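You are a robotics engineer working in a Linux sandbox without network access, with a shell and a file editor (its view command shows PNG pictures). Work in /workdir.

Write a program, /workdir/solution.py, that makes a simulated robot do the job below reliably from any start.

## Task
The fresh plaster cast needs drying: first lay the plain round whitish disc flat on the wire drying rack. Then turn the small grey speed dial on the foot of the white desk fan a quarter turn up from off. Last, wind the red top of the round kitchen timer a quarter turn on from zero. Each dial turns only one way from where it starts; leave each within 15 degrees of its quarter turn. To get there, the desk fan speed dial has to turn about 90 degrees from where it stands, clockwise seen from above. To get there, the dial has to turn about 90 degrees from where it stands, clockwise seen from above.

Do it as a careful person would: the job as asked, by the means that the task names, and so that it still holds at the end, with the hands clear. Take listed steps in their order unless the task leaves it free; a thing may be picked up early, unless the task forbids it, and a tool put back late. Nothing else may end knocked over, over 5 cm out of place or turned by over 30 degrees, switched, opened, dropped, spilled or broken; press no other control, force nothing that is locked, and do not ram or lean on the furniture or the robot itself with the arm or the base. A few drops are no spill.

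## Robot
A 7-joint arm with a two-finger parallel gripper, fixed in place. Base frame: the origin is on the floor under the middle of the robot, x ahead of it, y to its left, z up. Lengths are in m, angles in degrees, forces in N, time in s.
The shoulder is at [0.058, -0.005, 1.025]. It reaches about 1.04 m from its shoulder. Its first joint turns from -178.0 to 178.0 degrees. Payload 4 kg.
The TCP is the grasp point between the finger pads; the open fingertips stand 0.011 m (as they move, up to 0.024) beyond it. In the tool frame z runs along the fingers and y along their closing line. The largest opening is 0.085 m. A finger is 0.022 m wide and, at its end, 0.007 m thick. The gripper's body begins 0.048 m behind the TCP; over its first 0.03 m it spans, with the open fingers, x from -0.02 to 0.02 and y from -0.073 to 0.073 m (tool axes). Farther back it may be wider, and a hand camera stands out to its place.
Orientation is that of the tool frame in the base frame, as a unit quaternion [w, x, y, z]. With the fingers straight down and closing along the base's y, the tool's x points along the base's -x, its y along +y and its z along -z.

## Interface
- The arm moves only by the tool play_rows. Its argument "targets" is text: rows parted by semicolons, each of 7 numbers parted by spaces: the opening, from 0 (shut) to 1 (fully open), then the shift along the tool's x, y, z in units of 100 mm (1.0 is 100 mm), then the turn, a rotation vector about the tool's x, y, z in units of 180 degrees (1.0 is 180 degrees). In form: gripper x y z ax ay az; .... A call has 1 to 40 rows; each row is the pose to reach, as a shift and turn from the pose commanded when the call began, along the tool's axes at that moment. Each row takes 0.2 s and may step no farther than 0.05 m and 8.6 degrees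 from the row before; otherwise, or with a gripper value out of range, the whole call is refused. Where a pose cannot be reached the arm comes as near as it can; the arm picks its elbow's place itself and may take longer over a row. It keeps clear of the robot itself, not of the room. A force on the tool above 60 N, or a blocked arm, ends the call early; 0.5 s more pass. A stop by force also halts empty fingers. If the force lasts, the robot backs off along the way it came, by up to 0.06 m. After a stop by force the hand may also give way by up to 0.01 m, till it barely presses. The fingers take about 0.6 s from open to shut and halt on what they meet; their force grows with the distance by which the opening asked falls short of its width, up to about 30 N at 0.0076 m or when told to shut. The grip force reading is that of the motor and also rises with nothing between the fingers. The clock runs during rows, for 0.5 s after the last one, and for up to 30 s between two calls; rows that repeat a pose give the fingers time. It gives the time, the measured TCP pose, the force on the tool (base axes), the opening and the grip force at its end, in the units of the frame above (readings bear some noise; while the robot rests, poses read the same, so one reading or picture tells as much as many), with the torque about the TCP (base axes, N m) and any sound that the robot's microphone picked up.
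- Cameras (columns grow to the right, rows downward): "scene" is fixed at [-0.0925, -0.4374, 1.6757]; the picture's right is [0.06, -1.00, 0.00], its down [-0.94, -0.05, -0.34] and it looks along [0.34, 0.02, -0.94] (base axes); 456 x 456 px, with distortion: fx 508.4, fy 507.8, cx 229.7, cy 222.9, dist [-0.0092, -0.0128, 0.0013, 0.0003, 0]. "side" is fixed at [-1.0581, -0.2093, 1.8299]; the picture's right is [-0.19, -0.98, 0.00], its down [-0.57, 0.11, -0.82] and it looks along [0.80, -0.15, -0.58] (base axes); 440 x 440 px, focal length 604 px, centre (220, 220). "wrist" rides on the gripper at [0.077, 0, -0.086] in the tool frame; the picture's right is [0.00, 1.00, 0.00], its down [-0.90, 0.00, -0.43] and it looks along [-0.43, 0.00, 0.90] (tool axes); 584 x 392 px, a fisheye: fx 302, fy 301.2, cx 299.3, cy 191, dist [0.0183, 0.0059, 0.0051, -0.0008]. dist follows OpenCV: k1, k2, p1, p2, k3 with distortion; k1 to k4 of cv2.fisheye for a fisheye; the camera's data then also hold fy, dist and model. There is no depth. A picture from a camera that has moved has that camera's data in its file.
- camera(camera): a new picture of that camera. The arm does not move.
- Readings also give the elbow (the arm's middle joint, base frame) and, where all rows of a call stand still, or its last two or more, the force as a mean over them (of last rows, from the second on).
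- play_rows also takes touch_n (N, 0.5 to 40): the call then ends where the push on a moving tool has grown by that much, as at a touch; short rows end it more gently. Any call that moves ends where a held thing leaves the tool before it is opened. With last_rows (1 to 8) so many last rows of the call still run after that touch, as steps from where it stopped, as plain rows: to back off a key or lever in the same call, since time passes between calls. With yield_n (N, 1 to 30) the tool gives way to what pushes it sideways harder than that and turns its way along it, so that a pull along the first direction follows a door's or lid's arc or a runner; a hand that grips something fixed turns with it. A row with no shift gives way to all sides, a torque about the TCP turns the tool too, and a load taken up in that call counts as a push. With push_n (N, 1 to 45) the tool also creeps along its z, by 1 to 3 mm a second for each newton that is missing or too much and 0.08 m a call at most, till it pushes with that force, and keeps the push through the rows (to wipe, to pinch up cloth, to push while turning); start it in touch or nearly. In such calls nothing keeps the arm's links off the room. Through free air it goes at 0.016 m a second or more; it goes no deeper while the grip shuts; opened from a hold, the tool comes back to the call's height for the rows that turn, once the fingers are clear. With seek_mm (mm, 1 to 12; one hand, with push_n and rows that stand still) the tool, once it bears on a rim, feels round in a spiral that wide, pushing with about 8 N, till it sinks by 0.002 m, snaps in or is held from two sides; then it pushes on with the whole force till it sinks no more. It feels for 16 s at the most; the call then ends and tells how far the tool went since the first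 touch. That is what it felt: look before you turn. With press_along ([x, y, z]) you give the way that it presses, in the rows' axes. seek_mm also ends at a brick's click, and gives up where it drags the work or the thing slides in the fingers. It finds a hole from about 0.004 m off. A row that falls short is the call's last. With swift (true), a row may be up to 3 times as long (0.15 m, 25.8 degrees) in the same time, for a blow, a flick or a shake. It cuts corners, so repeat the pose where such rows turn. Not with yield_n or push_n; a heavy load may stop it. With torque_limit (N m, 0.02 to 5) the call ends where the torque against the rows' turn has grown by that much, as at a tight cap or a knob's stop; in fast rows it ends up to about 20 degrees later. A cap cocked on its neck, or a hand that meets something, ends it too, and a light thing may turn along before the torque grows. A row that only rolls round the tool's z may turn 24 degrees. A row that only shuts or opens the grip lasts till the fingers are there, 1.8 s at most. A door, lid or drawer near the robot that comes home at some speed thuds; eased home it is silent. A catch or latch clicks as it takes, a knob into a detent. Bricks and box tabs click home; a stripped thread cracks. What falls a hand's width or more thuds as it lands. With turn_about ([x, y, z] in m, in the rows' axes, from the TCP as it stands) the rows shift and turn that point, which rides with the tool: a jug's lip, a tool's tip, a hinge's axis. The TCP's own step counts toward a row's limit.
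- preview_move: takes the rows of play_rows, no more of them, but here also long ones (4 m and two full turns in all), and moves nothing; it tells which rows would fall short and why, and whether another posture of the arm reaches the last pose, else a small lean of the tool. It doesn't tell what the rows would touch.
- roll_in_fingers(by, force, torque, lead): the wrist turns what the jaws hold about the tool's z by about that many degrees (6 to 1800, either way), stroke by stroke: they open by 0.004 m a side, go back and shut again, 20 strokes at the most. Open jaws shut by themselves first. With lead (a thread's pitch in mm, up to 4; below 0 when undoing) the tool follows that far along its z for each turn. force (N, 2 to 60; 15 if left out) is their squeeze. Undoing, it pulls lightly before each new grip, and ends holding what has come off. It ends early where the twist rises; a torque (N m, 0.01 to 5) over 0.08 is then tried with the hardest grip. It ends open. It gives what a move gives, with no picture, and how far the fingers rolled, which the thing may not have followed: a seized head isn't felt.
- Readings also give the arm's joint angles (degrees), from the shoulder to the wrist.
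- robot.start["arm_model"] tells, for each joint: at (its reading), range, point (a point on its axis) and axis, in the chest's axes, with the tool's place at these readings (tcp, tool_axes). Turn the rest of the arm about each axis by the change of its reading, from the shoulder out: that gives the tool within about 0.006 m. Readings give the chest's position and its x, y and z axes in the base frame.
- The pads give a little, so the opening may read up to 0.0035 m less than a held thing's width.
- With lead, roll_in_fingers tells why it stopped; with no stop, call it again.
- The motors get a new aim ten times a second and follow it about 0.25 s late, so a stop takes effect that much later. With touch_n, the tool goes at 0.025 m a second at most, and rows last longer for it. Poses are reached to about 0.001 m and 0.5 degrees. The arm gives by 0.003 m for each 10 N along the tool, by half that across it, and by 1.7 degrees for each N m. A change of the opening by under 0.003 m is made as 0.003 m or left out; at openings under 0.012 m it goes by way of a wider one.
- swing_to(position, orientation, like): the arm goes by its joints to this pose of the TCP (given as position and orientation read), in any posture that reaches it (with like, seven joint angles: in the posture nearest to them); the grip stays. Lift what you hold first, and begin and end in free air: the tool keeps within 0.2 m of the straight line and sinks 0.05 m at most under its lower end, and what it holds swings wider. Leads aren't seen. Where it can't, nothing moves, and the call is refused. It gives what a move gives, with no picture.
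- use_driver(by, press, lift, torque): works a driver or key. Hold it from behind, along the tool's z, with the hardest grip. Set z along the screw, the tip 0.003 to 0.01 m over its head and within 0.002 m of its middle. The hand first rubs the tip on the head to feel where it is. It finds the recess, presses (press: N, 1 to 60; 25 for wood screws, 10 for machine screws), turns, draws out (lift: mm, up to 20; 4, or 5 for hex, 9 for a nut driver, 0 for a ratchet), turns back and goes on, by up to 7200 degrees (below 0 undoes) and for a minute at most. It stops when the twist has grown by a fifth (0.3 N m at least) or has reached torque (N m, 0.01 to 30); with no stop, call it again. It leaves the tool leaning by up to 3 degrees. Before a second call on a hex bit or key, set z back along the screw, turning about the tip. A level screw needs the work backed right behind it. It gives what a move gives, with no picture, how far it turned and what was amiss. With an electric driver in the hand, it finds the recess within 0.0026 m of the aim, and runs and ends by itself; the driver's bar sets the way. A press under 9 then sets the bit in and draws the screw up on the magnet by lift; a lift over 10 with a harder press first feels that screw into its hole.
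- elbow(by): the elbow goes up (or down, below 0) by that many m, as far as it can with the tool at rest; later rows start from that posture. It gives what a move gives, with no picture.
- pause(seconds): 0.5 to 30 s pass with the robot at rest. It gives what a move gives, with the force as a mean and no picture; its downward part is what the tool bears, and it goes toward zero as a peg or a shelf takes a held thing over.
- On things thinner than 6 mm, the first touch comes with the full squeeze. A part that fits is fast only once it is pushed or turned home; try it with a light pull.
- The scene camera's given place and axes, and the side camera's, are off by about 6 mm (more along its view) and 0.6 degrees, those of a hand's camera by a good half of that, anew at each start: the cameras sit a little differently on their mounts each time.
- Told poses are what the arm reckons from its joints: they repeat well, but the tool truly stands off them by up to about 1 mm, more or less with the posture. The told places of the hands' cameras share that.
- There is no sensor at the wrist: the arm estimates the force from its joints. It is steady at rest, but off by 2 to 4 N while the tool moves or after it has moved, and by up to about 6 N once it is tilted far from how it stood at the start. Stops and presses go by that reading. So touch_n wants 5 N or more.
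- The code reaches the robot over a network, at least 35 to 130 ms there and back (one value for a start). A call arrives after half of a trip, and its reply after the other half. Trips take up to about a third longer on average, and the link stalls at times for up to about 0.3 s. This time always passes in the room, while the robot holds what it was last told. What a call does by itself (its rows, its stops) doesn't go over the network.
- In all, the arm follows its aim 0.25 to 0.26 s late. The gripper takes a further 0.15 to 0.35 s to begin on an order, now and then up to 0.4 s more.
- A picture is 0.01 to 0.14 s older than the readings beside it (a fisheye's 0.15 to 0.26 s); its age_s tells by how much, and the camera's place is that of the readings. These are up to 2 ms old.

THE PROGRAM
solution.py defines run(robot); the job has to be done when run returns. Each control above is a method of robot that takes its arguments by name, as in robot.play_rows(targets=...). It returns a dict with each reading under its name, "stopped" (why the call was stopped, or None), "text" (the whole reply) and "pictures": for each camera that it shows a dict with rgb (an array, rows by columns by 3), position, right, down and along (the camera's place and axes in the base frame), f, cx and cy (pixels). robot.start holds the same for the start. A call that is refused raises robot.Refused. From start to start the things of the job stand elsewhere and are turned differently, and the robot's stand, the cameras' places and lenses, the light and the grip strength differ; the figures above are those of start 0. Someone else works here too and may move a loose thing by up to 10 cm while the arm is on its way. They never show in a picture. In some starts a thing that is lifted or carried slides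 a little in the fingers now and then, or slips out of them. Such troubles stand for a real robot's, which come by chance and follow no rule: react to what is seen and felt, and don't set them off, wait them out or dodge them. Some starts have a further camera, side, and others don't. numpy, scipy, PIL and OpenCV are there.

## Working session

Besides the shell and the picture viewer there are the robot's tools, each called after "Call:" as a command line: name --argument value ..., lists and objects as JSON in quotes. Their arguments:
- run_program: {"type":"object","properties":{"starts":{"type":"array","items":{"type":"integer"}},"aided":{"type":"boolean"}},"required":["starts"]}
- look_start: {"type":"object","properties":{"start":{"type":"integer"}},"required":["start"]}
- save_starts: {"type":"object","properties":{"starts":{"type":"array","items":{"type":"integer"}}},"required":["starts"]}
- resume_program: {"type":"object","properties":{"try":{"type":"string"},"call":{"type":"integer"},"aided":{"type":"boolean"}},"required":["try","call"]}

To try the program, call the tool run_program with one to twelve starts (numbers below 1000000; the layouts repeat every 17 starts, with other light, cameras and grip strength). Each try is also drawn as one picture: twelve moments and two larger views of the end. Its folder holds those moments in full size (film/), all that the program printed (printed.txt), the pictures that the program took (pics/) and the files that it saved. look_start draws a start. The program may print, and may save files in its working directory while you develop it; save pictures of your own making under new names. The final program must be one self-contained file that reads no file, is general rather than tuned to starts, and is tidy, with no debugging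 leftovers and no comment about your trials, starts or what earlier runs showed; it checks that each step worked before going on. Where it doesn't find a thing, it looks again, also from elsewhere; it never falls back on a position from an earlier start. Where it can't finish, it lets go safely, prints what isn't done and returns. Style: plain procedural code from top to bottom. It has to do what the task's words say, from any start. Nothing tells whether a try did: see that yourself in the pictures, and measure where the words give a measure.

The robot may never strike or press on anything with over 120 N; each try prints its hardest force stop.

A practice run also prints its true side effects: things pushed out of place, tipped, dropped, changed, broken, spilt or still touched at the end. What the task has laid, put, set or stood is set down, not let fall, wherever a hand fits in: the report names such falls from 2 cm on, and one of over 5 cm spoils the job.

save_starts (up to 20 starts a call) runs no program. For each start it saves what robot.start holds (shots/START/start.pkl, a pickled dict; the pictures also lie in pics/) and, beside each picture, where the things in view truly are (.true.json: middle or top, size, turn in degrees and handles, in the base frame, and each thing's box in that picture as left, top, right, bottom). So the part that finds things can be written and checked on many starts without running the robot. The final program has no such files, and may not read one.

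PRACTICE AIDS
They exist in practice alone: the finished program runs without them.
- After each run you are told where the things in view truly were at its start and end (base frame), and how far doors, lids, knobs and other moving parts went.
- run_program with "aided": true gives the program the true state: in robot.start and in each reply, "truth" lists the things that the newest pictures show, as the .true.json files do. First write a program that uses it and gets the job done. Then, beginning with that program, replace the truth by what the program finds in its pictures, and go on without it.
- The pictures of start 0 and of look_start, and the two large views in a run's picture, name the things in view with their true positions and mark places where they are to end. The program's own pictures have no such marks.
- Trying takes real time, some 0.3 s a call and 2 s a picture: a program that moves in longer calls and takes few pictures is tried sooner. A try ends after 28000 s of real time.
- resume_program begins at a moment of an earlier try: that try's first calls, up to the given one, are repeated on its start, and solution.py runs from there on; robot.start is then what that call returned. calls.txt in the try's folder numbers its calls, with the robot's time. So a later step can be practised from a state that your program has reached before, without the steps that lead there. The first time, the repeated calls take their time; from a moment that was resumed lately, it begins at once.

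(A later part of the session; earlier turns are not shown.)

```bash
cd /workdir && ls && cat runs/012_start9/ev.txt && cat runs/012_start9/printed.txt && wc -l parts/*.py
```

```text
__pycache__
base.py
clear.py
data.py
exp.py
fing.py
grid.py
h.py
kin.py
lg.py
mk.sh
mont.py
old
parts
pics
plan_t.py
rect.py
runs
shim.py
shots
solution.py
start0
summ.py
t_a.py
t_clut.py
t_col.py
t_fan.py
t_prof.py
t_rack.py
t_round.py
t_show.py
t_side.py
view
  0   1.9 spot_fan [ 0.248 -0.534  0.74 ] 3.000 1.122 (0.4s)
  1   4.9 best_route [  0.117  -0.557   1.048 -12.      8.   ] (0.1s)
  2   9.4 find_round KNOB 1 0.465 err [-0.4 -0.8]  (0.0s)
  2   9.4 find_round FOOT 1 0.456 err [ 0.1 -1. ]  (0.0s)
  2   9.4 find_round CAST 1 0.439 err [-1.3  0.1  0. ] tilt 0/0 (0.3s)
  2   9.4 find_round CAST 1 0.485 err [1.1 3.8 0. ] tilt 0/0 (0.3s)
  2   9.4 find_round TIMER 1 0.568 err [-0.3  0. ]  (0.2s)
  2   9.4 find_round TIMER 1 0.558 err [1.9 4.3]  (0.2s)
  2   9.4 find_rack [ 0.096 -0.486  0.74 ] 0.000 0.405 (2.6s)
  2   9.4 best_route [  0.087  -0.691   0.986 -27.     30.   ] (0.2s)
  3  16.1 best_route [  0.137  -0.716   0.928 -27.     30.   ] (0.2s)
  4  18.7 best_route [  0.133  -0.639   0.986 -57.     30.   ] (0.2s)
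  5  25.2 find_round TIMER 3 0.229 err [-1.2 -0.9]  (0.4s)
  5  25.2 find_rack [ 0.098 -0.502  0.74 ] 1.500 0.095 (1.5s)
  5  25.2 find_round CAST 3 0.517 err [-0.5  0.3  0. ] tilt 0/0 (0.4s)
  5  25.2 find_round CAST 3 0.312 err [-29.3  14.1  31. ] tilt 0/0 (0.5s)
  5  25.2 find_round CAST 3 0.547 err [-1.1  0.5  0.5] tilt 2/0 (0.3s)
  5  25.2 lies_on_rack False (0.0s)
  5  25.2 best_route [  0.201  -0.749   0.762 -57.     40.   ] (0.4s)
  6  36.5 find_round CAST 1 0.637 err [-1.2  0.4  0. ] tilt 0/0 (0.1s)
  6  36.5 close_in moved (5.9s)
  6  36.5 best_route None (0.5s)
  6  36.5 best_route [  0.147  -0.702   0.986 -27.     30.   ] (0.2s)
  7  45.5 best_route [  0.147  -0.702   0.986 -27.     30.   ] (0.2s)
  8  46.9 best_route [  0.196  -0.727   0.928 -27.     30.   ] (0.2s)
  9  53.5 find_round TIMER 3 0.000 err [-19.8 -83.1]  (0.3s)
  9  53.5 find_rack [ 0.256 -0.626  0.74 ] 0.000 0.047 (1.5s)
  9  53.5 find_round CAST 3 0.571 err [-1.   0.5  0. ] tilt 0/0 (0.4s)
  9  53.5 find_round CAST 3 0.403 err [-30.5  13.1  31. ] tilt 0/0 (0.4s)
  9  53.5 find_round CAST 3 0.593 err [-0.2  0.1 -1.2] tilt 3/0 (0.3s)
  9  53.5 lies_on_rack False (0.0s)
  9  53.5 best_route None (0.5s)
Stopped: there is no free way to the cast. Not done: lay the cast on the rack, turn the fan's dial, wind the timer.
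   89 parts/1_head.py
  128 parts/2a_views.py
   94 parts/2b_round.py
  142 parts/2c_things.py
  178 parts/3_plan.py
  115 parts/4_move.py
  364 parts/5_job.py
 1110 total
```

```bash
cd /workdir && cat parts/1_head.py parts/2a_views.py parts/2b_round.py
```

```text
"""Lay the plaster cast on the drying rack, turn the fan's dial, wind the timer.

Lengths are in m and angles in degrees. A pose is [x, y, z, heading, lean]:
heading is the way the hand camera faces, lean tips the fingers toward it, and
the fingers always close along a level line.
"""
import cv2
import numpy as np
from scipy import ndimage
from scipy.optimize import least_squares
from scipy.spatial.transform import Rotation

# Sizes of the things.
BENCH_Z = 0.74
CAST_R, CAST_H = 0.035, 0.016
RACK_HALF, RACK_H, RACK_PITCH = np.array([0.069, 0.09]), 0.031, 0.015
KNOB_R, KNOB_H, KNOB_TOP = 0.014, 0.044, 0.048
FOOT_R, FOOT_H, FOOT_BEHIND = 0.105, 0.027, 0.062
HUB_H, CAGE_R = 0.266, 0.131
TIMER_R, TIMER_H, TIMER_GRIP = 0.031, 0.062, 0.046

# Round things. "outlines": (radius, height) pairs, over the cast's middle or else over the bench; "image": where the
# thing stands out; "inside": where it may be; "step": the rise at a clear edge; "falling": how much a fall counts.
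CAST = {"outlines": [[(0.035, -0.008), (0.035, 0.0065)], [(0.0342, 0.0072)]],
        "image": "light", "inside": "plain", "step": 0.04, "falling": 0.8, "clear": 0.37}
KNOB = {"outlines": [[(0.009, 0.0375), (0.0136, 0.04), (0.0138, 0.045), (0.0126, 0.047)]],
        "image": "light", "inside": "plain", "step": 0.1, "falling": 0.0, "clear": 0.25}
FOOT = {"outlines": [[(0.1, 0.0), (0.1043, 0.0104), (0.097, 0.019), (0.0903, 0.0256)]],
        "image": "light", "inside": "plain", "step": 0.04, "falling": 1.0, "clear": 0.28}
TIMER = {"outlines": [[(0.0301, 0.049), (0.0289, 0.0546), (0.0276, 0.0571), (0.015, 0.06)]],
         "image": "unred", "inside": "red", "step": 0.25, "falling": 0.0, "clear": 0.25}

MAX_OPENING = 0.085
CAMERA_PLACE = np.array([0.077, 0.0, -0.086])
CAMERA_AXES = np.array([[0, 1, 0], [-0.9026, 0, -0.4305], [-0.4305, 0, 0.9026]]).T
MAP_STEP = 0.004
MAP_OFFSETS = np.arange(-0.44, 0.44, MAP_STEP)
UP = np.array([0.0, 0.0, 1.0])


class GiveUp(Exception):
    """A step can't be finished."""


# ---------------------------------------------------------------- geometry

def wrap(angle):
    return (angle + 180.0) % 360.0 - 180.0


def level(angle):
    """Level unit vectors at these angles."""
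    a = np.radians(angle)
    return np.stack([np.cos(a), np.sin(a), 0 * a], -1)


def bearing(vector):
    return np.degrees(np.arctan2(vector[..., 1], vector[..., 0]))


def turned(angle):
    """The frame that is turned about the vertical by this angle."""
    return np.stack([level(angle), level(angle + 90.0), UP], -1)


def hand_axes(heading, lean):
    ahead, a = level(heading), np.radians(lean)[..., None]
    return np.stack([-np.cos(a) * ahead - np.sin(a) * UP, level(heading + 90.0),
                     np.sin(a) * ahead - np.cos(a) * UP], -1)


def tip_reach(opening):
    """How far the fingertips stand beyond the TCP at this opening."""
    return np.sqrt(0.0572 ** 2 - (opening / 2 - 0.0059) ** 2) - 0.0329


def grid(*ranges):
    return np.stack(np.meshgrid(*ranges, indexing="ij"), -1).reshape(-1, len(ranges))


def shifted(pose, by):
    pose = np.array(pose, float)
    pose[..., :3] += by
    return pose


def backed_off(pose, distance):
    return shifted(pose, -distance * hand_axes(pose[..., 3], pose[..., 4])[..., 2])



# ---------------------------------------------------------------- pictures

def project(view, points):
    x, y, z = np.moveaxis((points - view["position"]) @ view["axes"], -1, 0)
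    k = view["dist"]
    if view["fisheye"]:
        r = np.hypot(x, y) + 1e-12
        t = np.arctan2(r, z)
        scale = t * (1 + t * t * (k[0] + t * t * (k[1] + t * t * (k[2] + t * t * k[3])))) / r
        x, y = x * scale, y * scale
    else:
        x, y = x / np.maximum(z, 1e-3), y / np.maximum(z, 1e-3)
        r = np.minimum(x * x + y * y, 1.0)
        scale = 1 + r * (k[0] + r * (k[1] + r * k[4]))
        x, y = (x * scale + 2 * k[2] * x * y + k[3] * (r + 2 * x * x),
                y * scale + 2 * k[3] * x * y + k[2] * (r + 2 * y * y))
    return np.stack([x, y], -1) * view["focal"] + view["centre"]


def sample(image, pixels):
    """The image's values at these pixels, and zero beyond its borders."""
    flat = np.float32(pixels).reshape(-1, 2)
    rows = np.pad(flat, ((0, -len(flat) % 1024), (0, 0))).reshape(-1, 1024, 2)
    values = cv2.remap(image, rows, None, cv2.INTER_LINEAR).reshape(-1, *image.shape[2:])
    return values[:len(flat)].reshape(pixels.shape[:-1] + image.shape[2:])


def blur(image, width):
    return cv2.GaussianBlur(image, (0, 0), width)


def make_view(picture):
    """A picture with its lens, and with its colours as logarithms against the white of the bench."""
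    rgb = np.float32(picture["rgb"])
    grey = rgb.mean(2)
    low, high = np.percentile(grey, [75, 92])
    colour = np.log(blur(rgb, 0.7) + 12) - np.log(np.median(rgb[(grey >= low) & (grey <= high)], 0) + 12)
    red, green, blue = np.moveaxis(colour, -1, 0)
    light, warm, rosy = colour.mean(2), red - blue, (red + blue) / 2 - green
    coloured, dark = (warm < -0.19) | (warm > 0.3) | (rosy > 0.1), light < -0.75
    bright_red = red - green > 0.55
    seen = np.zeros(grey.shape, np.float32)
    seen[4:-4, 4:-4] = 1
    return {"position": np.array(picture["position"], float),
            "axes": np.array([picture["right"], picture["down"], picture["along"]], float).T,
            "focal": np.array([picture["f"], picture.get("fy", picture["f"])]),
            "centre": np.array([picture["cx"], picture["cy"]]),
            "dist": picture.get("dist", [0.0] * 5), "fisheye": picture.get("model") == "fisheye",
            "light": light, "unred": np.maximum(green, blue) - red, "seen": seen,
            "plain": np.float32(~coloured & (light > -1.0)), "red": np.float32(bright_red),
            "blue": np.float32((warm < -0.14) & ~dark), "dark": np.float32(dark & ~bright_red),
            "coloured": np.float32(ndimage.binary_fill_holes(coloured) & ~ndimage.binary_dilation(bright_red, None, 4))}


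def image_normals(view, points, tangents, outward):
    """Pixels of points on an edge, and the edge's normals there on its outward side."""
    pixels = project(view, points)
    normals = (project(view, points + 1e-4 * tangents) - pixels)[..., ::-1] * [1, -1]
    side = np.sign(((project(view, points + 1e-4 * outward) - pixels) * normals).sum(-1))
    return pixels, normals * (side / (np.linalg.norm(normals, axis=-1) + 1e-12))[..., None]


def nearest_edges(image, pixels, normals, reach, falling=0.0):
    """The strongest rise of the image near each pixel along its normal, and its size. Falls count in part."""
    steps = np.arange(-reach - 1, reach + 1.01, 0.25)
    profile = sample(image, pixels[:, None] + steps[:, None] * normals[:, None])
    rise, steps = profile[:, 8:] - profile[:, :-8], steps[4:-4]
    rise = np.maximum(rise, -falling * rise)
    best = (rise * np.exp(-0.5 * (steps / reach) ** 2)).argmax(1)
    size = rise[np.arange(len(rise)), best]
    weights = np.clip(rise - 0.5 * size[:, None], 0, None) * (np.abs(steps - steps[best, None]) <= 1.5)
    return pixels + normals * (weights @ steps / (weights.sum(1) + 1e-9))[:, None], size


def finger_edges():
    """Points on the edges of the open fingers, their tangents and their brighter sides, in the tool frame."""
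    edges = [((-10.78, 42.8, 7), (-10.78, 42.8, -23), (0, -1, 0), 16),
             ((7, 42.8, 12.05), (-7, 42.8, 12.05), (0, -1, 0), 10),
             ((11.17, 44.27, 8), (11.17, 44.27, -22), (0, 1, 0), 14),
             ((11.17, 49.45, -2), (11.17, 49.45, -22), (0, -1, 0), 10),
             ((11.17, 43.5, 8.72), (11.17, 48, 8.72), (0, 0, 1), 6),
             ((11.17, 45.3, -25.56), (11.17, 48.5, -25.56), (0, 0, 1), 4)]
    half = np.array([(point / 1000, np.subtract(b, a) / 30, bright)
                     for a, b, bright, count in edges for point in np.linspace(a, b, count)])
    return np.concatenate([half, half * [1, -1, 1]]).transpose(1, 0, 2)


def hand_camera_mount(pictures):
    """Where the hand camera truly sits on the tool, from how it sees the open fingers."""
    view = make_view(dict(pictures[0], rgb=np.max([picture["rgb"] for picture in pictures], 0)))
    points, tangents, bright = finger_edges()

    def mounted(change):
        return dict(view, position=CAMERA_PLACE + CAMERA_AXES @ change[:3] / 1000,
                    axes=CAMERA_AXES @ Rotation.from_rotvec(np.radians(change[3:])).as_matrix())

    def misses(change):
        across = ((project(mounted(change), points) - edges) * normals).sum(1)
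        return np.r_[across * np.clip(size / 0.08, 0, 1) / 0.3, change / [2, 2, 4.5, 0.3, 0.3, 0.3]]

    _, normals = image_normals(mounted(np.zeros(6)), points, tangents, bright)
    shifts = grid(np.arange(-7, 7.1), np.arange(-7, 7.1), np.arange(-15, 15.1, 1.5))
    pixels = project(mounted(np.zeros(6)), points - (shifts @ CAMERA_AXES.T)[:, None] / 1000)
    soft = blur(view["light"], 1.0)
    rise = sample(soft, pixels + 1.5 * normals) - sample(soft, pixels - 1.5 * normals)
    change = np.r_[shifts[np.clip(rise, -0.3, 0.4).mean(1).argmax()], 0, 0, 0]
    for reach in (4, 2.5, 2):
        pixels, normals = image_normals(mounted(change), points, tangents, bright)
        edges, size = nearest_edges(np.exp(view["light"]), pixels, normals, reach)
        change = least_squares(misses, change, loss="soft_l1").x
    return mounted(change)["position"], mounted(change)["axes"]


def hand_view(picture, reply, mount):
    """A view of the hand camera, placed by the tool's reading, with the fingers marked as unseen."""
    view = dict(make_view(picture), position=mount[0], axes=mount[1])
    side, tip = reply["gripper_width"] / 2, tip_reach(reply["gripper_width"])
    for s in (-1, 1):
        finger = grid([-0.012, 0.012], [s * (side - 0.001), s * (side + 0.008)], [tip - 0.04, tip + 0.001])
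        knuckle = grid([-0.014, 0.014], [s * (side - 0.004), s * (side + 0.027)], [tip - 0.05, tip - 0.037])
        palm = grid([-0.02, 0.02], [0.0, s * 0.07], [-0.09, -0.058])
        for block in (finger, np.vstack([knuckle, palm[np.abs(palm[:, 1]) > 0]]), palm):
            cv2.fillConvexPoly(view["seen"], cv2.convexHull(np.int32(project(view, block).round())), 0)
    position, axes = tool_pose(reply)
    return dict(view, position=position + axes @ mount[0], axes=axes @ mount[1],
                seen=cv2.erode(view["seen"], np.ones((5, 5))))


# ---------------------------------------------------------------- round things

def axis_of(state):
    """A round thing's state is its place, then the level part of its axis."""
    lean = state[..., 3:]
    return np.concatenate([lean, np.sqrt(np.maximum(1 - (lean ** 2).sum(-1, keepdims=True), 0.01))], -1)


def upright(places, z):
    places = np.asarray(places)[..., :2]
    return np.concatenate([places, np.broadcast_to([z, 0.0, 0.0], places.shape[:-1] + (3,))], -1)


def silhouette(view, thing, states, count):
    """Pixels along a round thing's edges, and the outward normals there, for rows of states."""
    place, axis, around = states[..., None, :3], axis_of(states)[..., None, :], level(np.arange(count) * 360 / count)
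    radial = around - (around * axis).sum(-1, keepdims=True) / (1 + axis[..., 2:]) * (axis + UP)
    out, over = (((view["position"] - place) * way).sum(-1, keepdims=True) for way in (radial, axis))
    rings = []
    for radii, heights in map(np.transpose, thing["outlines"]):
        corner = np.arctan2(radii - out, over - heights).argmax(-1)[..., None]
        rings.append(project(view, place + radii[corner] * radial + heights[corner] * axis))
    normals = np.concatenate([np.roll(ring, 1, -2) - np.roll(ring, -1, -2) for ring in rings], -2)[..., ::-1] * [1, -1]
    return np.concatenate(rings, -2), normals / (np.linalg.norm(normals, axis=-1, keepdims=True) + 1e-9)


def edge_scores(views, thing, states, slack):
    """For rows of states, how much of the thing's silhouette lies within about this distance of an edge."""
    total, count = np.zeros(len(states)), np.zeros(len(states))
    for view in views:
        width = max(0.8, slack * view["focal"][0] / np.linalg.norm(states[:, :3].mean(0) - view["position"]))
        down, right = np.gradient(2.5 * width * blur(view[thing["image"]], width))
        slopes = np.dstack([right, down, view["seen"]]).astype(np.float32)
        for k in range(0, len(states), 4000):
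            pixels, normals = silhouette(view, thing, states[k:k + 4000], 24)
            dx, dy, seen = np.moveaxis(sample(slopes, pixels), -1, 0)
            across, along = dx * normals[..., 0] + dy * normals[..., 1], dy * normals[..., 0] - dx * normals[..., 1]
            rise = np.maximum(np.maximum(across, -thing["falling"] * across) - 1.5 * np.abs(along), 0)
            inside = sample(view[thing["inside"]], 0.7 * pixels + 0.3 * pixels.mean(1, keepdims=True))
            total[k:k + 4000] += (seen * inside * rise / (rise + thing["step"])).mean(1)
            count[k:k + 4000] += seen.mean(1)
    return total / np.maximum(count + 0.1, 0.45 * len(views))


def settle(views, thing, state, spread):
    """Draw the silhouette onto the nearest edges: the state, and the share of the silhouette that lies on one."""
    def gaps(state):
        return np.concatenate([((silhouette(view, thing, state, 60)[0] - edges) * normals).sum(1)
                               for view, edges, normals, _, _ in found])

    def misses(change):
        return np.r_[0.4 * weights * np.arcsinh(gaps(prior + spread * change) / 0.6), change]

    prior, change = state, np.zeros(5)
    for reach in (2.5, 1.5, 1.5):
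        found = []
        for view in views:
            pixels, normals = silhouette(view, thing, state, 60)
            edges, size = nearest_edges(view[thing["image"]], pixels, normals, reach, thing["falling"])
            inside = sample(view[thing["inside"]], 0.7 * pixels + 0.3 * pixels.mean(0))
            seen = sample(view["seen"], pixels) > 0.99
            found.append((view, edges, normals, seen * inside * np.clip(size / thing["step"], 0, 1), seen))
        weights, seen = (np.concatenate([entry[k] for entry in found]) for k in (3, 4))
        change = least_squares(misses, change, max_nfev=10).x
        state = prior + spread * change
    return state


def best_apart(states, scores, count):
    """The best states, no two of them in the same small cell."""
    states = states[np.argsort(-scores)[:200 * count]]
    return states[np.sort(np.unique((states / [0.012, 0.012, 1, 0.4, 0.4]).round(), axis=0, return_index=True)[1])[:count]]


def find_round(views, thing, states, spread):
    """Of the states, which lie about spread apart, the best one after refining, and its score."""
    noise = np.random.default_rng(0).standard_normal((150 if spread[3] > 0 else 40, 5))
    for slack, count, scale in ((0.0025, 24, 0.6), (0.0015, 8, 0.3)):
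        states = best_apart(states, edge_scores(views, thing, states, slack), count)
        states = (states[:, None] + scale * spread * noise).reshape(-1, 5)
    state = settle(views, thing, states[edge_scores(views, thing, states, 0.001).argmax()], spread)
    return state, edge_scores(views, thing, state[None], 0.001)[0]


def places_near(centre, reach, step):
    offsets = grid(*2 * [np.arange(-reach, reach + 1e-6, step)])
    return centre[:2] + offsets[np.linalg.norm(offsets, axis=1) <= reach]


def find_upright(views, thing, centre, reach, z):
    states = upright(places_near(centre, reach, 0.004), z)
    return find_round(views, thing, states, np.array([0.004, 0.004, 0.0, 0.0, 0.0]))
```

```bash
cd /workdir && cat parts/2c_things.py parts/3_plan.py
```

```text
# ---------------------------------------------------------------- the things of the job

def aim_of(view):
    """The place on the bench in the middle of a view."""
    axis = view["axes"][:, 2]
    return view["position"] + axis * (BENCH_Z - view["position"][2]) / axis[2]


def spot_fan(view):
    """The fan in one view: a grey dial, on a round foot, under blue vanes. Its place, its turn and a score."""
    knobs = upright(places_near(aim_of(view), 0.6, 0.004), BENCH_Z)
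    knobs = knobs[sample(view["plain"] * view["seen"], project(view, knobs[:, :3] + KNOB_H * UP)) > 0.5]
    if len(knobs) < 100:
        return None, None, 0.0
    knobs = best_apart(knobs, edge_scores([view], KNOB, knobs, 0.002), 80)
    index, yaws = grid(np.arange(len(knobs)), np.arange(-180.0, 180.0, 3.0)).T
    places, back = knobs[index.astype(int), :3], level(yaws)
    scores = np.repeat(edge_scores([view], KNOB, knobs, 0.002), 120)
    scores += edge_scores([view], FOOT, upright(places + FOOT_BEHIND * back, BENCH_Z), 0.002)
    ring = level(np.arange(0.0, 360.0, 10.0))
    ring = ring[:, :1] * level(yaws + 90.0)[:, None] + ring[:, 1:2] * UP
    hubs = (places + 0.015 * back + HUB_H * UP)[:, None]
    vanes, beyond = (sample(view["blue"], project(view, hubs + radius * ring)).mean(1) for radius in (0.08, 0.135))
    scores += np.clip(vanes - beyond, 0, 0.25)
    scores *= np.abs(wrap(yaws - bearing(places - view["position"]))) < 110
    best = scores.argmax()
    return places[best], yaws[best], scores[best]


def top_down(view, image, centre, z, offsets):
    """The image laid onto a level square at this height, with x down its rows."""
    points = np.dstack(np.meshgrid(centre[0] + offsets, centre[1] + offsets, [z], indexing="ij"))
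    return sample(image, project(view, points))


def wire_map(bends, direction):
    """From above, where the views show a thin line in this direction at the height of the rack's top."""
    total = cover = 0.0
    x, y, _ = level(direction + 90.0)
    for seen, xx, xy, yy in bends:
        bend = x * x * xx + 2 * x * y * xy + y * y * yy
        line = np.maximum(np.maximum(bend, -0.4 * bend) - 2 * np.abs(xx + yy - bend), 0)
        total, cover = total + seen * line / (line + 0.02), cover + seen
    return np.float32(total / np.maximum(cover, 0.5 * len(bends)))


def find_rack(views, centre, reach):
    """The rack as a framed row of thin wires: its foot, its turn and a score."""
    step, (along, across) = 0.0015, RACK_HALF
    offsets, bends = np.arange(-reach - 0.12, reach + 0.12, step), []
    for view in views:
        light, seen = (top_down(view, view[name], centre, BENCH_Z + RACK_H - 0.002, offsets) for name in ("light", "seen"))
        bends.append([seen] + [cv2.Sobel(blur(light, 1.2), -1, *order, scale=0.25) for order in ((0, 2), (1, 1), (2, 0))])
    wires = grid(np.linspace(-along, along, 90), np.arange(-across, across + 0.001, RACK_PITCH))
    beyond = grid(np.linspace(-along, along, 90), [-across - RACK_PITCH, across + RACK_PITCH])
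    ends = grid([-along, along], np.linspace(-across, across, 180))
    best = (None, 0.0, 0.0)
    for yaw in np.arange(0.0, 180.0, 1.5):
        kernels = np.zeros((2, 181, 181), np.float32)
        for kernel, points, weight in ((kernels[0], wires, 1), (kernels[0], beyond, -1), (kernels[1], ends, 1)):
            np.add.at(kernel, tuple(np.int32(90.5 + points @ turned(yaw)[:2, :2].T / step).T), weight)
        scores = sum(cv2.filter2D(wire_map(bends, yaw + turn), -1, kernel, borderType=cv2.BORDER_CONSTANT)
                     for kernel, turn in zip(kernels, (0.0, 90.0))) / (len(wires) + len(ends))
        if scores.max() > best[2]:
            place = centre[:2] + offsets[np.array(np.unravel_index(scores.argmax(), scores.shape))]
            best = (np.r_[place, BENCH_Z], yaw, scores.max())
    return best


def find_cast(views, centre, reach):
    """The cast lying flat on the bench or the rack, or propped on something: its state and a score."""
    found = [find_upright(views, CAST, centre, reach, BENCH_Z + under + CAST_H / 2) for under in (0.0, RACK_H)]
    flat = max(found, key=lambda entry: entry[1])
    tilt, way = np.vstack([[0.0, 0.0], grid(np.radians([12, 24, 36, 48]), np.arange(0.0, 360.0, 30.0))]).T
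    height = np.where(tilt > 0, CAST_R * np.sin(tilt) + CAST_H / 2 * np.cos(tilt), 0.028)
    propped = np.c_[np.zeros((len(tilt), 2)), BENCH_Z + height, np.sin(tilt)[:, None] * level(way)[:, :2]]
    near = places_near(flat[0], 0.02, 0.005) if flat[1] > CAST["clear"] else places_near(centre, 0.11, 0.005)
    states = (upright(near, 0.0)[:, None] + propped).reshape(-1, 5)
    state, score = find_round(views, CAST, states, np.array([0.004, 0.004, 0.004, 0.12, 0.12]))
    return (state, score) if score > flat[1] + 0.05 else flat


def map_clutter(job, views):
    """Enter the coloured and the dark things in the map of heights, each as tall as the views agree it is."""
    level_only, heights = np.pad(np.ones((1, 3, 3)), ((1, 1), (0, 0), (0, 0))), np.arange(0.0, 0.125, MAP_STEP)
    images = [np.dstack([view["seen"], view["coloured"], view["dark"]]) for view in views]
    layers = np.array([[top_down(view, image, job["map_middle"], BENCH_Z + height, MAP_OFFSETS) > 0.5
                        for view, image in zip(views, images)] for height in heights])
    seen = layers[..., 0].sum(1)
    tops = np.where((seen >= 2).all(0), 0.0, job["tops"])
    for kind in (1, 2):
        votes = (layers[..., 0] & layers[..., kind]).sum(1) * (seen >= 2)
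        solid = (votes == seen) & (votes > 0)
        labels, _ = ndimage.label(votes, level_only)
        sizes = np.bincount(labels.ravel(), solid.ravel())
        agreement = (sizes / (np.bincount(labels.ravel()) + 20))[labels] * solid
        wins = np.bincount(labels.ravel(), ((agreement == agreement.max(0)) & (agreement > 0.45)).ravel())
        for number in np.flatnonzero(wins > 0.5 * sizes):
            cells = np.argwhere(solid & (labels == number))
            shape = cv2.fillConvexPoly(np.zeros(tops.shape), cv2.convexHull(np.int32(cells[:, :0:-1])), 1.0)
            tops = np.maximum(tops, shape * max(heights[cells[0, 0]] + 0.01, 0.03))
    job["tops"] = tops
    job["clutter"] = ndimage.distance_transform_edt(np.arange(0.0, 0.2, MAP_STEP) >= tops[..., None], MAP_STEP)


def pointer_bearing(view, knob):
    """The way that the white pointer on the fan's dial points, and how clearly it shows."""
    angles = np.arange(-180.0, 180.0)
    line = knob + KNOB_TOP * UP + np.linspace(0.005, 0.011, 7)[:, None, None] * level(angles)
    left, middle, right = (sample(view["light"], project(view, line + side * level(angles + 90.0)))
                           for side in (-0.0025, 0.0, 0.0025))
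    ridge = ndimage.gaussian_filter1d((middle - np.maximum(left, right)).mean(0), 3, mode="wrap")
    return angles[ridge.argmax()], ridge.max()


def timer_wall(view, image, timer, heights, angles):
    """The image along the timer's wall at these heights and bearings, zero where it can't be seen."""
    points = timer + TIMER_R * level(angles) + heights[:, None, None] * UP
    sight = view["position"] - points
    facing = (sight * level(angles)).sum(-1) > 0.15 * np.linalg.norm(sight, axis=-1)
    return sample(image * view["seen"], project(view, points)) * facing


def scale_turn(before, after, timer, guess):
    """How far clockwise the timer's printed scale turned between two views, and how well they match."""
    middle, strips = bearing(before["position"] - timer), []
    for view, turn in ((before, 0.0), (after, guess)):
        angles = middle - turn + np.arange(-60.0, 60.1, 0.5)
        strips.append(timer_wall(view, blur(view["light"], 2.0) - view["light"], timer, np.arange(0.036, 0.048, 0.0005), angles))
    match = cv2.matchTemplate(np.float32(strips[1]), np.float32(strips[0][:, 50:-50]), cv2.TM_CCOEFF_NORMED)[0]
    return guess - 0.5 * (match.argmax() - 50), match.max()


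def mark_bearing(view, timer):
    """The way that the red mark on the timer's body points, or None if this view doesn't show it."""
    angles = np.arange(-180.0, 180.0)
    left, middle, right = (timer_wall(view, 1 - view["unred"], timer, np.arange(0.025, 0.032, 0.001), angles + side)
                           for side in (-9.0, 0.0, 9.0))
    ridge = ((middle - np.maximum(left, right)) * (np.minimum(left, right) > 0.7)).mean(0)
    return angles[ridge.argmax()] if ridge.max() > 0.08 else None

# ---------------------------------------------------------------- arm model and clearances

def arm_model(start):
    model, chest = start["arm_model"], np.array(start["chest axes"], float).T
    origin, axes = np.array(start["chest position"]), np.array(model["axis"]) @ chest.T
    return {"at": np.radians(model["at"]), "range": np.radians(model["range"]),
            "points": np.array(model["point"]) @ chest.T + origin,
            "axes": axes / np.linalg.norm(axes, axis=1, keepdims=True),
            "tcp": chest @ model["tcp"] + origin,
            "tool": Rotation.from_matrix(chest @ np.array(model["tool_axes"]).T).as_matrix()}


def forward(arm, joints):
    """TCP, tool axes, joint points and joint axes for rows of joint angles."""
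    turn, shift = np.tile(np.eye(3), (len(joints), 1, 1)), np.zeros((len(joints), 3))
    points, axes = [], []
    for point, axis, change in zip(arm["points"], arm["axes"], (joints - arm["at"]).T):
        points.append(turn @ point + shift)
        axes.append(turn @ axis)
        turn = turn @ Rotation.from_rotvec(change[:, None] * axis).as_matrix()
        shift = points[-1] - turn @ point
    return turn @ arm["tcp"] + shift, turn @ arm["tool"], np.stack(points, 1), np.stack(axes, 1)


def reach_for(arm, joints, poses, rounds):
    """Least joint motion toward the poses, which is how the arm follows rows."""
    goal = hand_axes(poses[:, 3], poses[:, 4])
    for _ in range(rounds):
        tcp, tool, points, axes = forward(arm, joints)
        error = np.c_[poses[:, :3] - tcp, 0.5 * np.cross(tool, goal, axis=1).sum(2)]
        moves = np.concatenate([np.cross(axes, tcp[:, None] - points), axes], 2)
        square = moves.transpose(0, 2, 1) @ moves + 2e-4 * np.eye(6)
        joints = joints + np.clip((moves @ np.linalg.solve(square, error[..., None]))[..., 0], -0.4, 0.4)
    return joints


def hand_balls(opening):
    """Balls (x, y, z, radius) in the tool frame that cover the pads, and those for the rest of the hand."""
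    side, tip = opening / 2, tip_reach(opening)
    pads = [(x, s * (side + y), tip - z, r) for s in (-1, 1) for x in (-0.006, 0.006)
            for y, z, r in ((0.004, 0.006, 0.006), (0.008, 0.018, 0.008), (0.008, 0.032, 0.008))]
    balls = []
    for s in (-1, 1):
        balls += [(0, s * (side + 0.02), tip - 0.054, 0.019), (0, s * 0.058, -0.08, 0.021),
                  (0, s * 0.02, -0.07, 0.024), (0.074, s * 0.03, -0.154, 0.02)]
        balls += [(-0.053, s * 0.017, z, 0.003) for z in (-0.088, -0.122)]
        balls += [(x, s * 0.013, z, 0.003) for x, z in ((0.089, -0.082), (0.1, -0.105), (0.066, -0.093))]
    balls += [(0.083, 0, -0.099, 0.018), (-0.042, 0, -0.105, 0.014)]
    balls += [(0, 0, z, 0.042) for z in np.arange(-0.125, -0.28, -0.03)]
    return np.array(pads), np.array(balls)


def link_balls(points):
    shoulder, elbow, wrist = points[:, 1], points[:, 3], points[:, 5]
    centres = [shoulder + (elbow - shoulder) * t for t in (0.4, 0.6, 0.8, 1.0)]
    centres += [elbow + (wrist - elbow) * t for t in (0.2, 0.4, 0.6, 0.8, 1.0)]
    return np.stack(centres, 1), np.array([0.06, 0.06, 0.06, 0.075, 0.06, 0.052, 0.052, 0.058, 0.064])


def outside(*excess):
    """Signed distance from a block, given how far a point exceeds each of its bounds."""
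    excess = np.stack(excess)
    return np.linalg.norm(np.maximum(excess, 0), axis=0) + np.minimum(excess.max(0), 0)


def from_round_thing(points, foot, radius, height):
    d = points - foot
    return outside(np.hypot(d[..., 0], d[..., 1]) - radius, d[..., 2] - height)


def from_fan_head(job, points):
    """Distance from the fan's cage and motor, and from whatever the fan backs onto."""
    back, side, up = np.moveaxis((points - job["fan"]) @ turned(job["fan_yaw"]), -1, 0)
    cage = outside(np.abs(back - 0.024) - 0.01, np.hypot(side, up - HUB_H) - CAGE_R + 0.042) - 0.042
    motor = outside(np.abs(back - 0.13) - 0.06, np.abs(side) - 0.07, up - HUB_H - 0.05)
    return np.minimum(np.minimum(cage, motor), 0.22 - back)


def from_low_things(job, points, skip):
    """Distance from the bench and from the things that have been found on it."""
    foot = job["fan"] + FOOT_BEHIND * level(job["fan_yaw"])
    gaps = [np.full(points.shape[:-1], 1.0) if "bench" in skip else points[..., 2] - BENCH_Z]
    if "fan" not in skip:
        gaps += [from_round_thing(points, foot, FOOT_R, FOOT_H - 0.012),
                 from_round_thing(points, foot, FOOT_R - 0.015, FOOT_H),
                 from_round_thing(points, job["fan"], KNOB_R, KNOB_TOP)]
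    if "cast" not in skip and job["cast"] is not None:
        rise = CAST_H / 2 + CAST_R * np.linalg.norm(job["cast"][3:])
        gaps.append(from_round_thing(points, job["cast"][:3], CAST_R, rise))
    if "timer" not in skip and job["timer"] is not None:
        gaps.append(from_round_thing(points, job["timer"][:3], TIMER_R, TIMER_H))
    if "rack" not in skip and job["rack"] is not None:
        back, side, up = np.moveaxis((points - job["rack"]) @ turned(job["rack_yaw"]), -1, 0)
        gaps.append(outside(np.abs(back) - RACK_HALF[0] - 0.003, np.abs(side) - RACK_HALF[1] - 0.003, up - RACK_H))
    return np.min(gaps, 0)


def from_clutter(job, points):
    if job["clutter"] is None:
        return np.full(points.shape[:-1], 1.0)
    cells = (points - job["map_middle"] - [MAP_OFFSETS[0], MAP_OFFSETS[0], 0.0]) / MAP_STEP
    return ndimage.map_coordinates(job["clutter"], np.moveaxis(cells, -1, 0), order=1, cval=1.0) - MAP_STEP / 2


def crowding(job, joints, poses, pads, body, touch):
    """A cost that grows as the arm nears things or its joint limits, and the least gap to a known thing."""
    tcp, _, points, _ = forward(job["arm"], joints)
    links, link_radii = link_balls(points)
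    balls = np.vstack([pads, body])
    hand = poses[:, None, :3] + balls[:, :3] @ hand_axes(poses[:, 3], poses[:, 4]).transpose(0, 2, 1)
    low = np.c_[from_low_things(job, hand[:, :len(pads)], touch), from_low_things(job, hand[:, len(pads):], ())]
    arm_gap = (from_fan_head(job, links) - link_radii).min(1)
    head_gap = (from_fan_head(job, hand) - balls[:, 3]).min(1)
    low_gap = (low - balls[:, 3]).min(1)
    clutter_gap = (from_clutter(job, hand) - balls[:, 3]).min(1)
    limits = job["arm"]["range"]
    slack = np.degrees(np.minimum(joints - limits[:, 0], limits[:, 1] - joints))
    slack[:, 3] = np.minimum(slack[:, 3], np.degrees(joints[:, 3]) - 15.0)
    slack = slack.min(1) - 5000.0 * np.maximum(np.linalg.norm(tcp - poses[:, :3], axis=1) - 0.003, 0)
    cost = (6 * np.maximum(1 - arm_gap / 0.05, 0) ** 2 + 5 * np.maximum(1 - head_gap / 0.035, 0) ** 2
            + 4 * np.maximum(1 - low_gap / 0.016, 0) ** 2 + 4 * np.maximum(1 - clutter_gap / 0.02, 0) ** 2
            + 3 * np.maximum(1 - slack / 15.0, 0) ** 2)
    return cost, np.min([arm_gap, head_gap, low_gap, clutter_gap + 0.002, slack / 1000.0], 0)


def best_route(job, legs, extra=0.0, opening=None, touch=(), load=None):
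    """Of many routes from the present pose, given leg by leg, the least crowded one that is free.

    The pads, and the load between them, may come up to the things named in touch.
    """
    routes = np.stack(np.broadcast_arrays(job["pose"][None], *legs), 1)
    pads, body = hand_balls(opening or job["reply"]["gripper_width"])
    if load is not None:
        pads = np.vstack([pads, load])
    steps = np.diff(routes, axis=1)
    total = extra + np.linalg.norm(steps[..., :3], axis=2).sum(1) + np.abs(steps[..., 3:]).sum((1, 2)) / 400
    joints = np.tile(np.radians(job["reply"]["joint angles"]), (len(routes), 1))
    floor = min(crowding(job, joints[:1], routes[:1, 0], pads, body, touch)[1][0] - 0.001, 0.002)
    for leg in range(steps.shape[1]):
        count = int(np.ceil(np.abs(steps[:, leg] / [0.025, 0.025, 0.025, 15, 10]).max()))
        worst = np.zeros(len(routes))
        for k in range(1, count + 1):
            poses = routes[:, leg] + steps[:, leg] * k / count
            joints = reach_for(job["arm"], joints, poses, 2)
            cost, gap = crowding(job, joints, poses, pads, body, touch)
            free = gap > floor
            if not free.any():
                return None
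            routes, steps, joints = routes[free], steps[free], joints[free]
            total, worst = total[free], np.maximum(worst, cost)[free]
        total = total + worst
    return routes[total.argmin(), 1:]


def route_to(job, legs, extra=0.0, **options):
    """The best route that ends with one of these series of legs: straight there, over the top, or by the middle."""
    here, first = job["pose"], np.atleast_2d(legs[0])
    starts, ends = [np.tile(here, (len(first), 1))], [first]
    raised, above = here.copy(), first.copy()
    raised[2] = above[:, 2] = max(here[2], BENCH_Z + 0.2)
    starts.append(np.tile(raised, (len(first), 1)))
    ends.append(above)
    middle = np.r_[fan_point(job, -0.18, -0.03, 0.22), here[3], 0.0]
    starts.append(np.tile(middle, (len(first), 1)))
    ends.append(np.c_[starts[-1][:, :3], first[:, 3:]])
    legs = [np.concatenate(starts), np.concatenate(ends)] + [np.tile(leg, (3, 1)) for leg in legs]
    return best_route(job, legs, np.tile(extra + np.zeros(len(first)), 3), **options)


def fan_point(job, back, side, up):
    """A point given from the bench under the fan's dial, along the fan's own axes."""
    return job["fan"] + turned(job["fan_yaw"]) @ [back, side, up]


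def headings_round(job, step):
    """Headings up to nearly a whole turn either way from the hand's present one."""
    return job["pose"][3] + np.arange(-330.0, 331.0, step)
```

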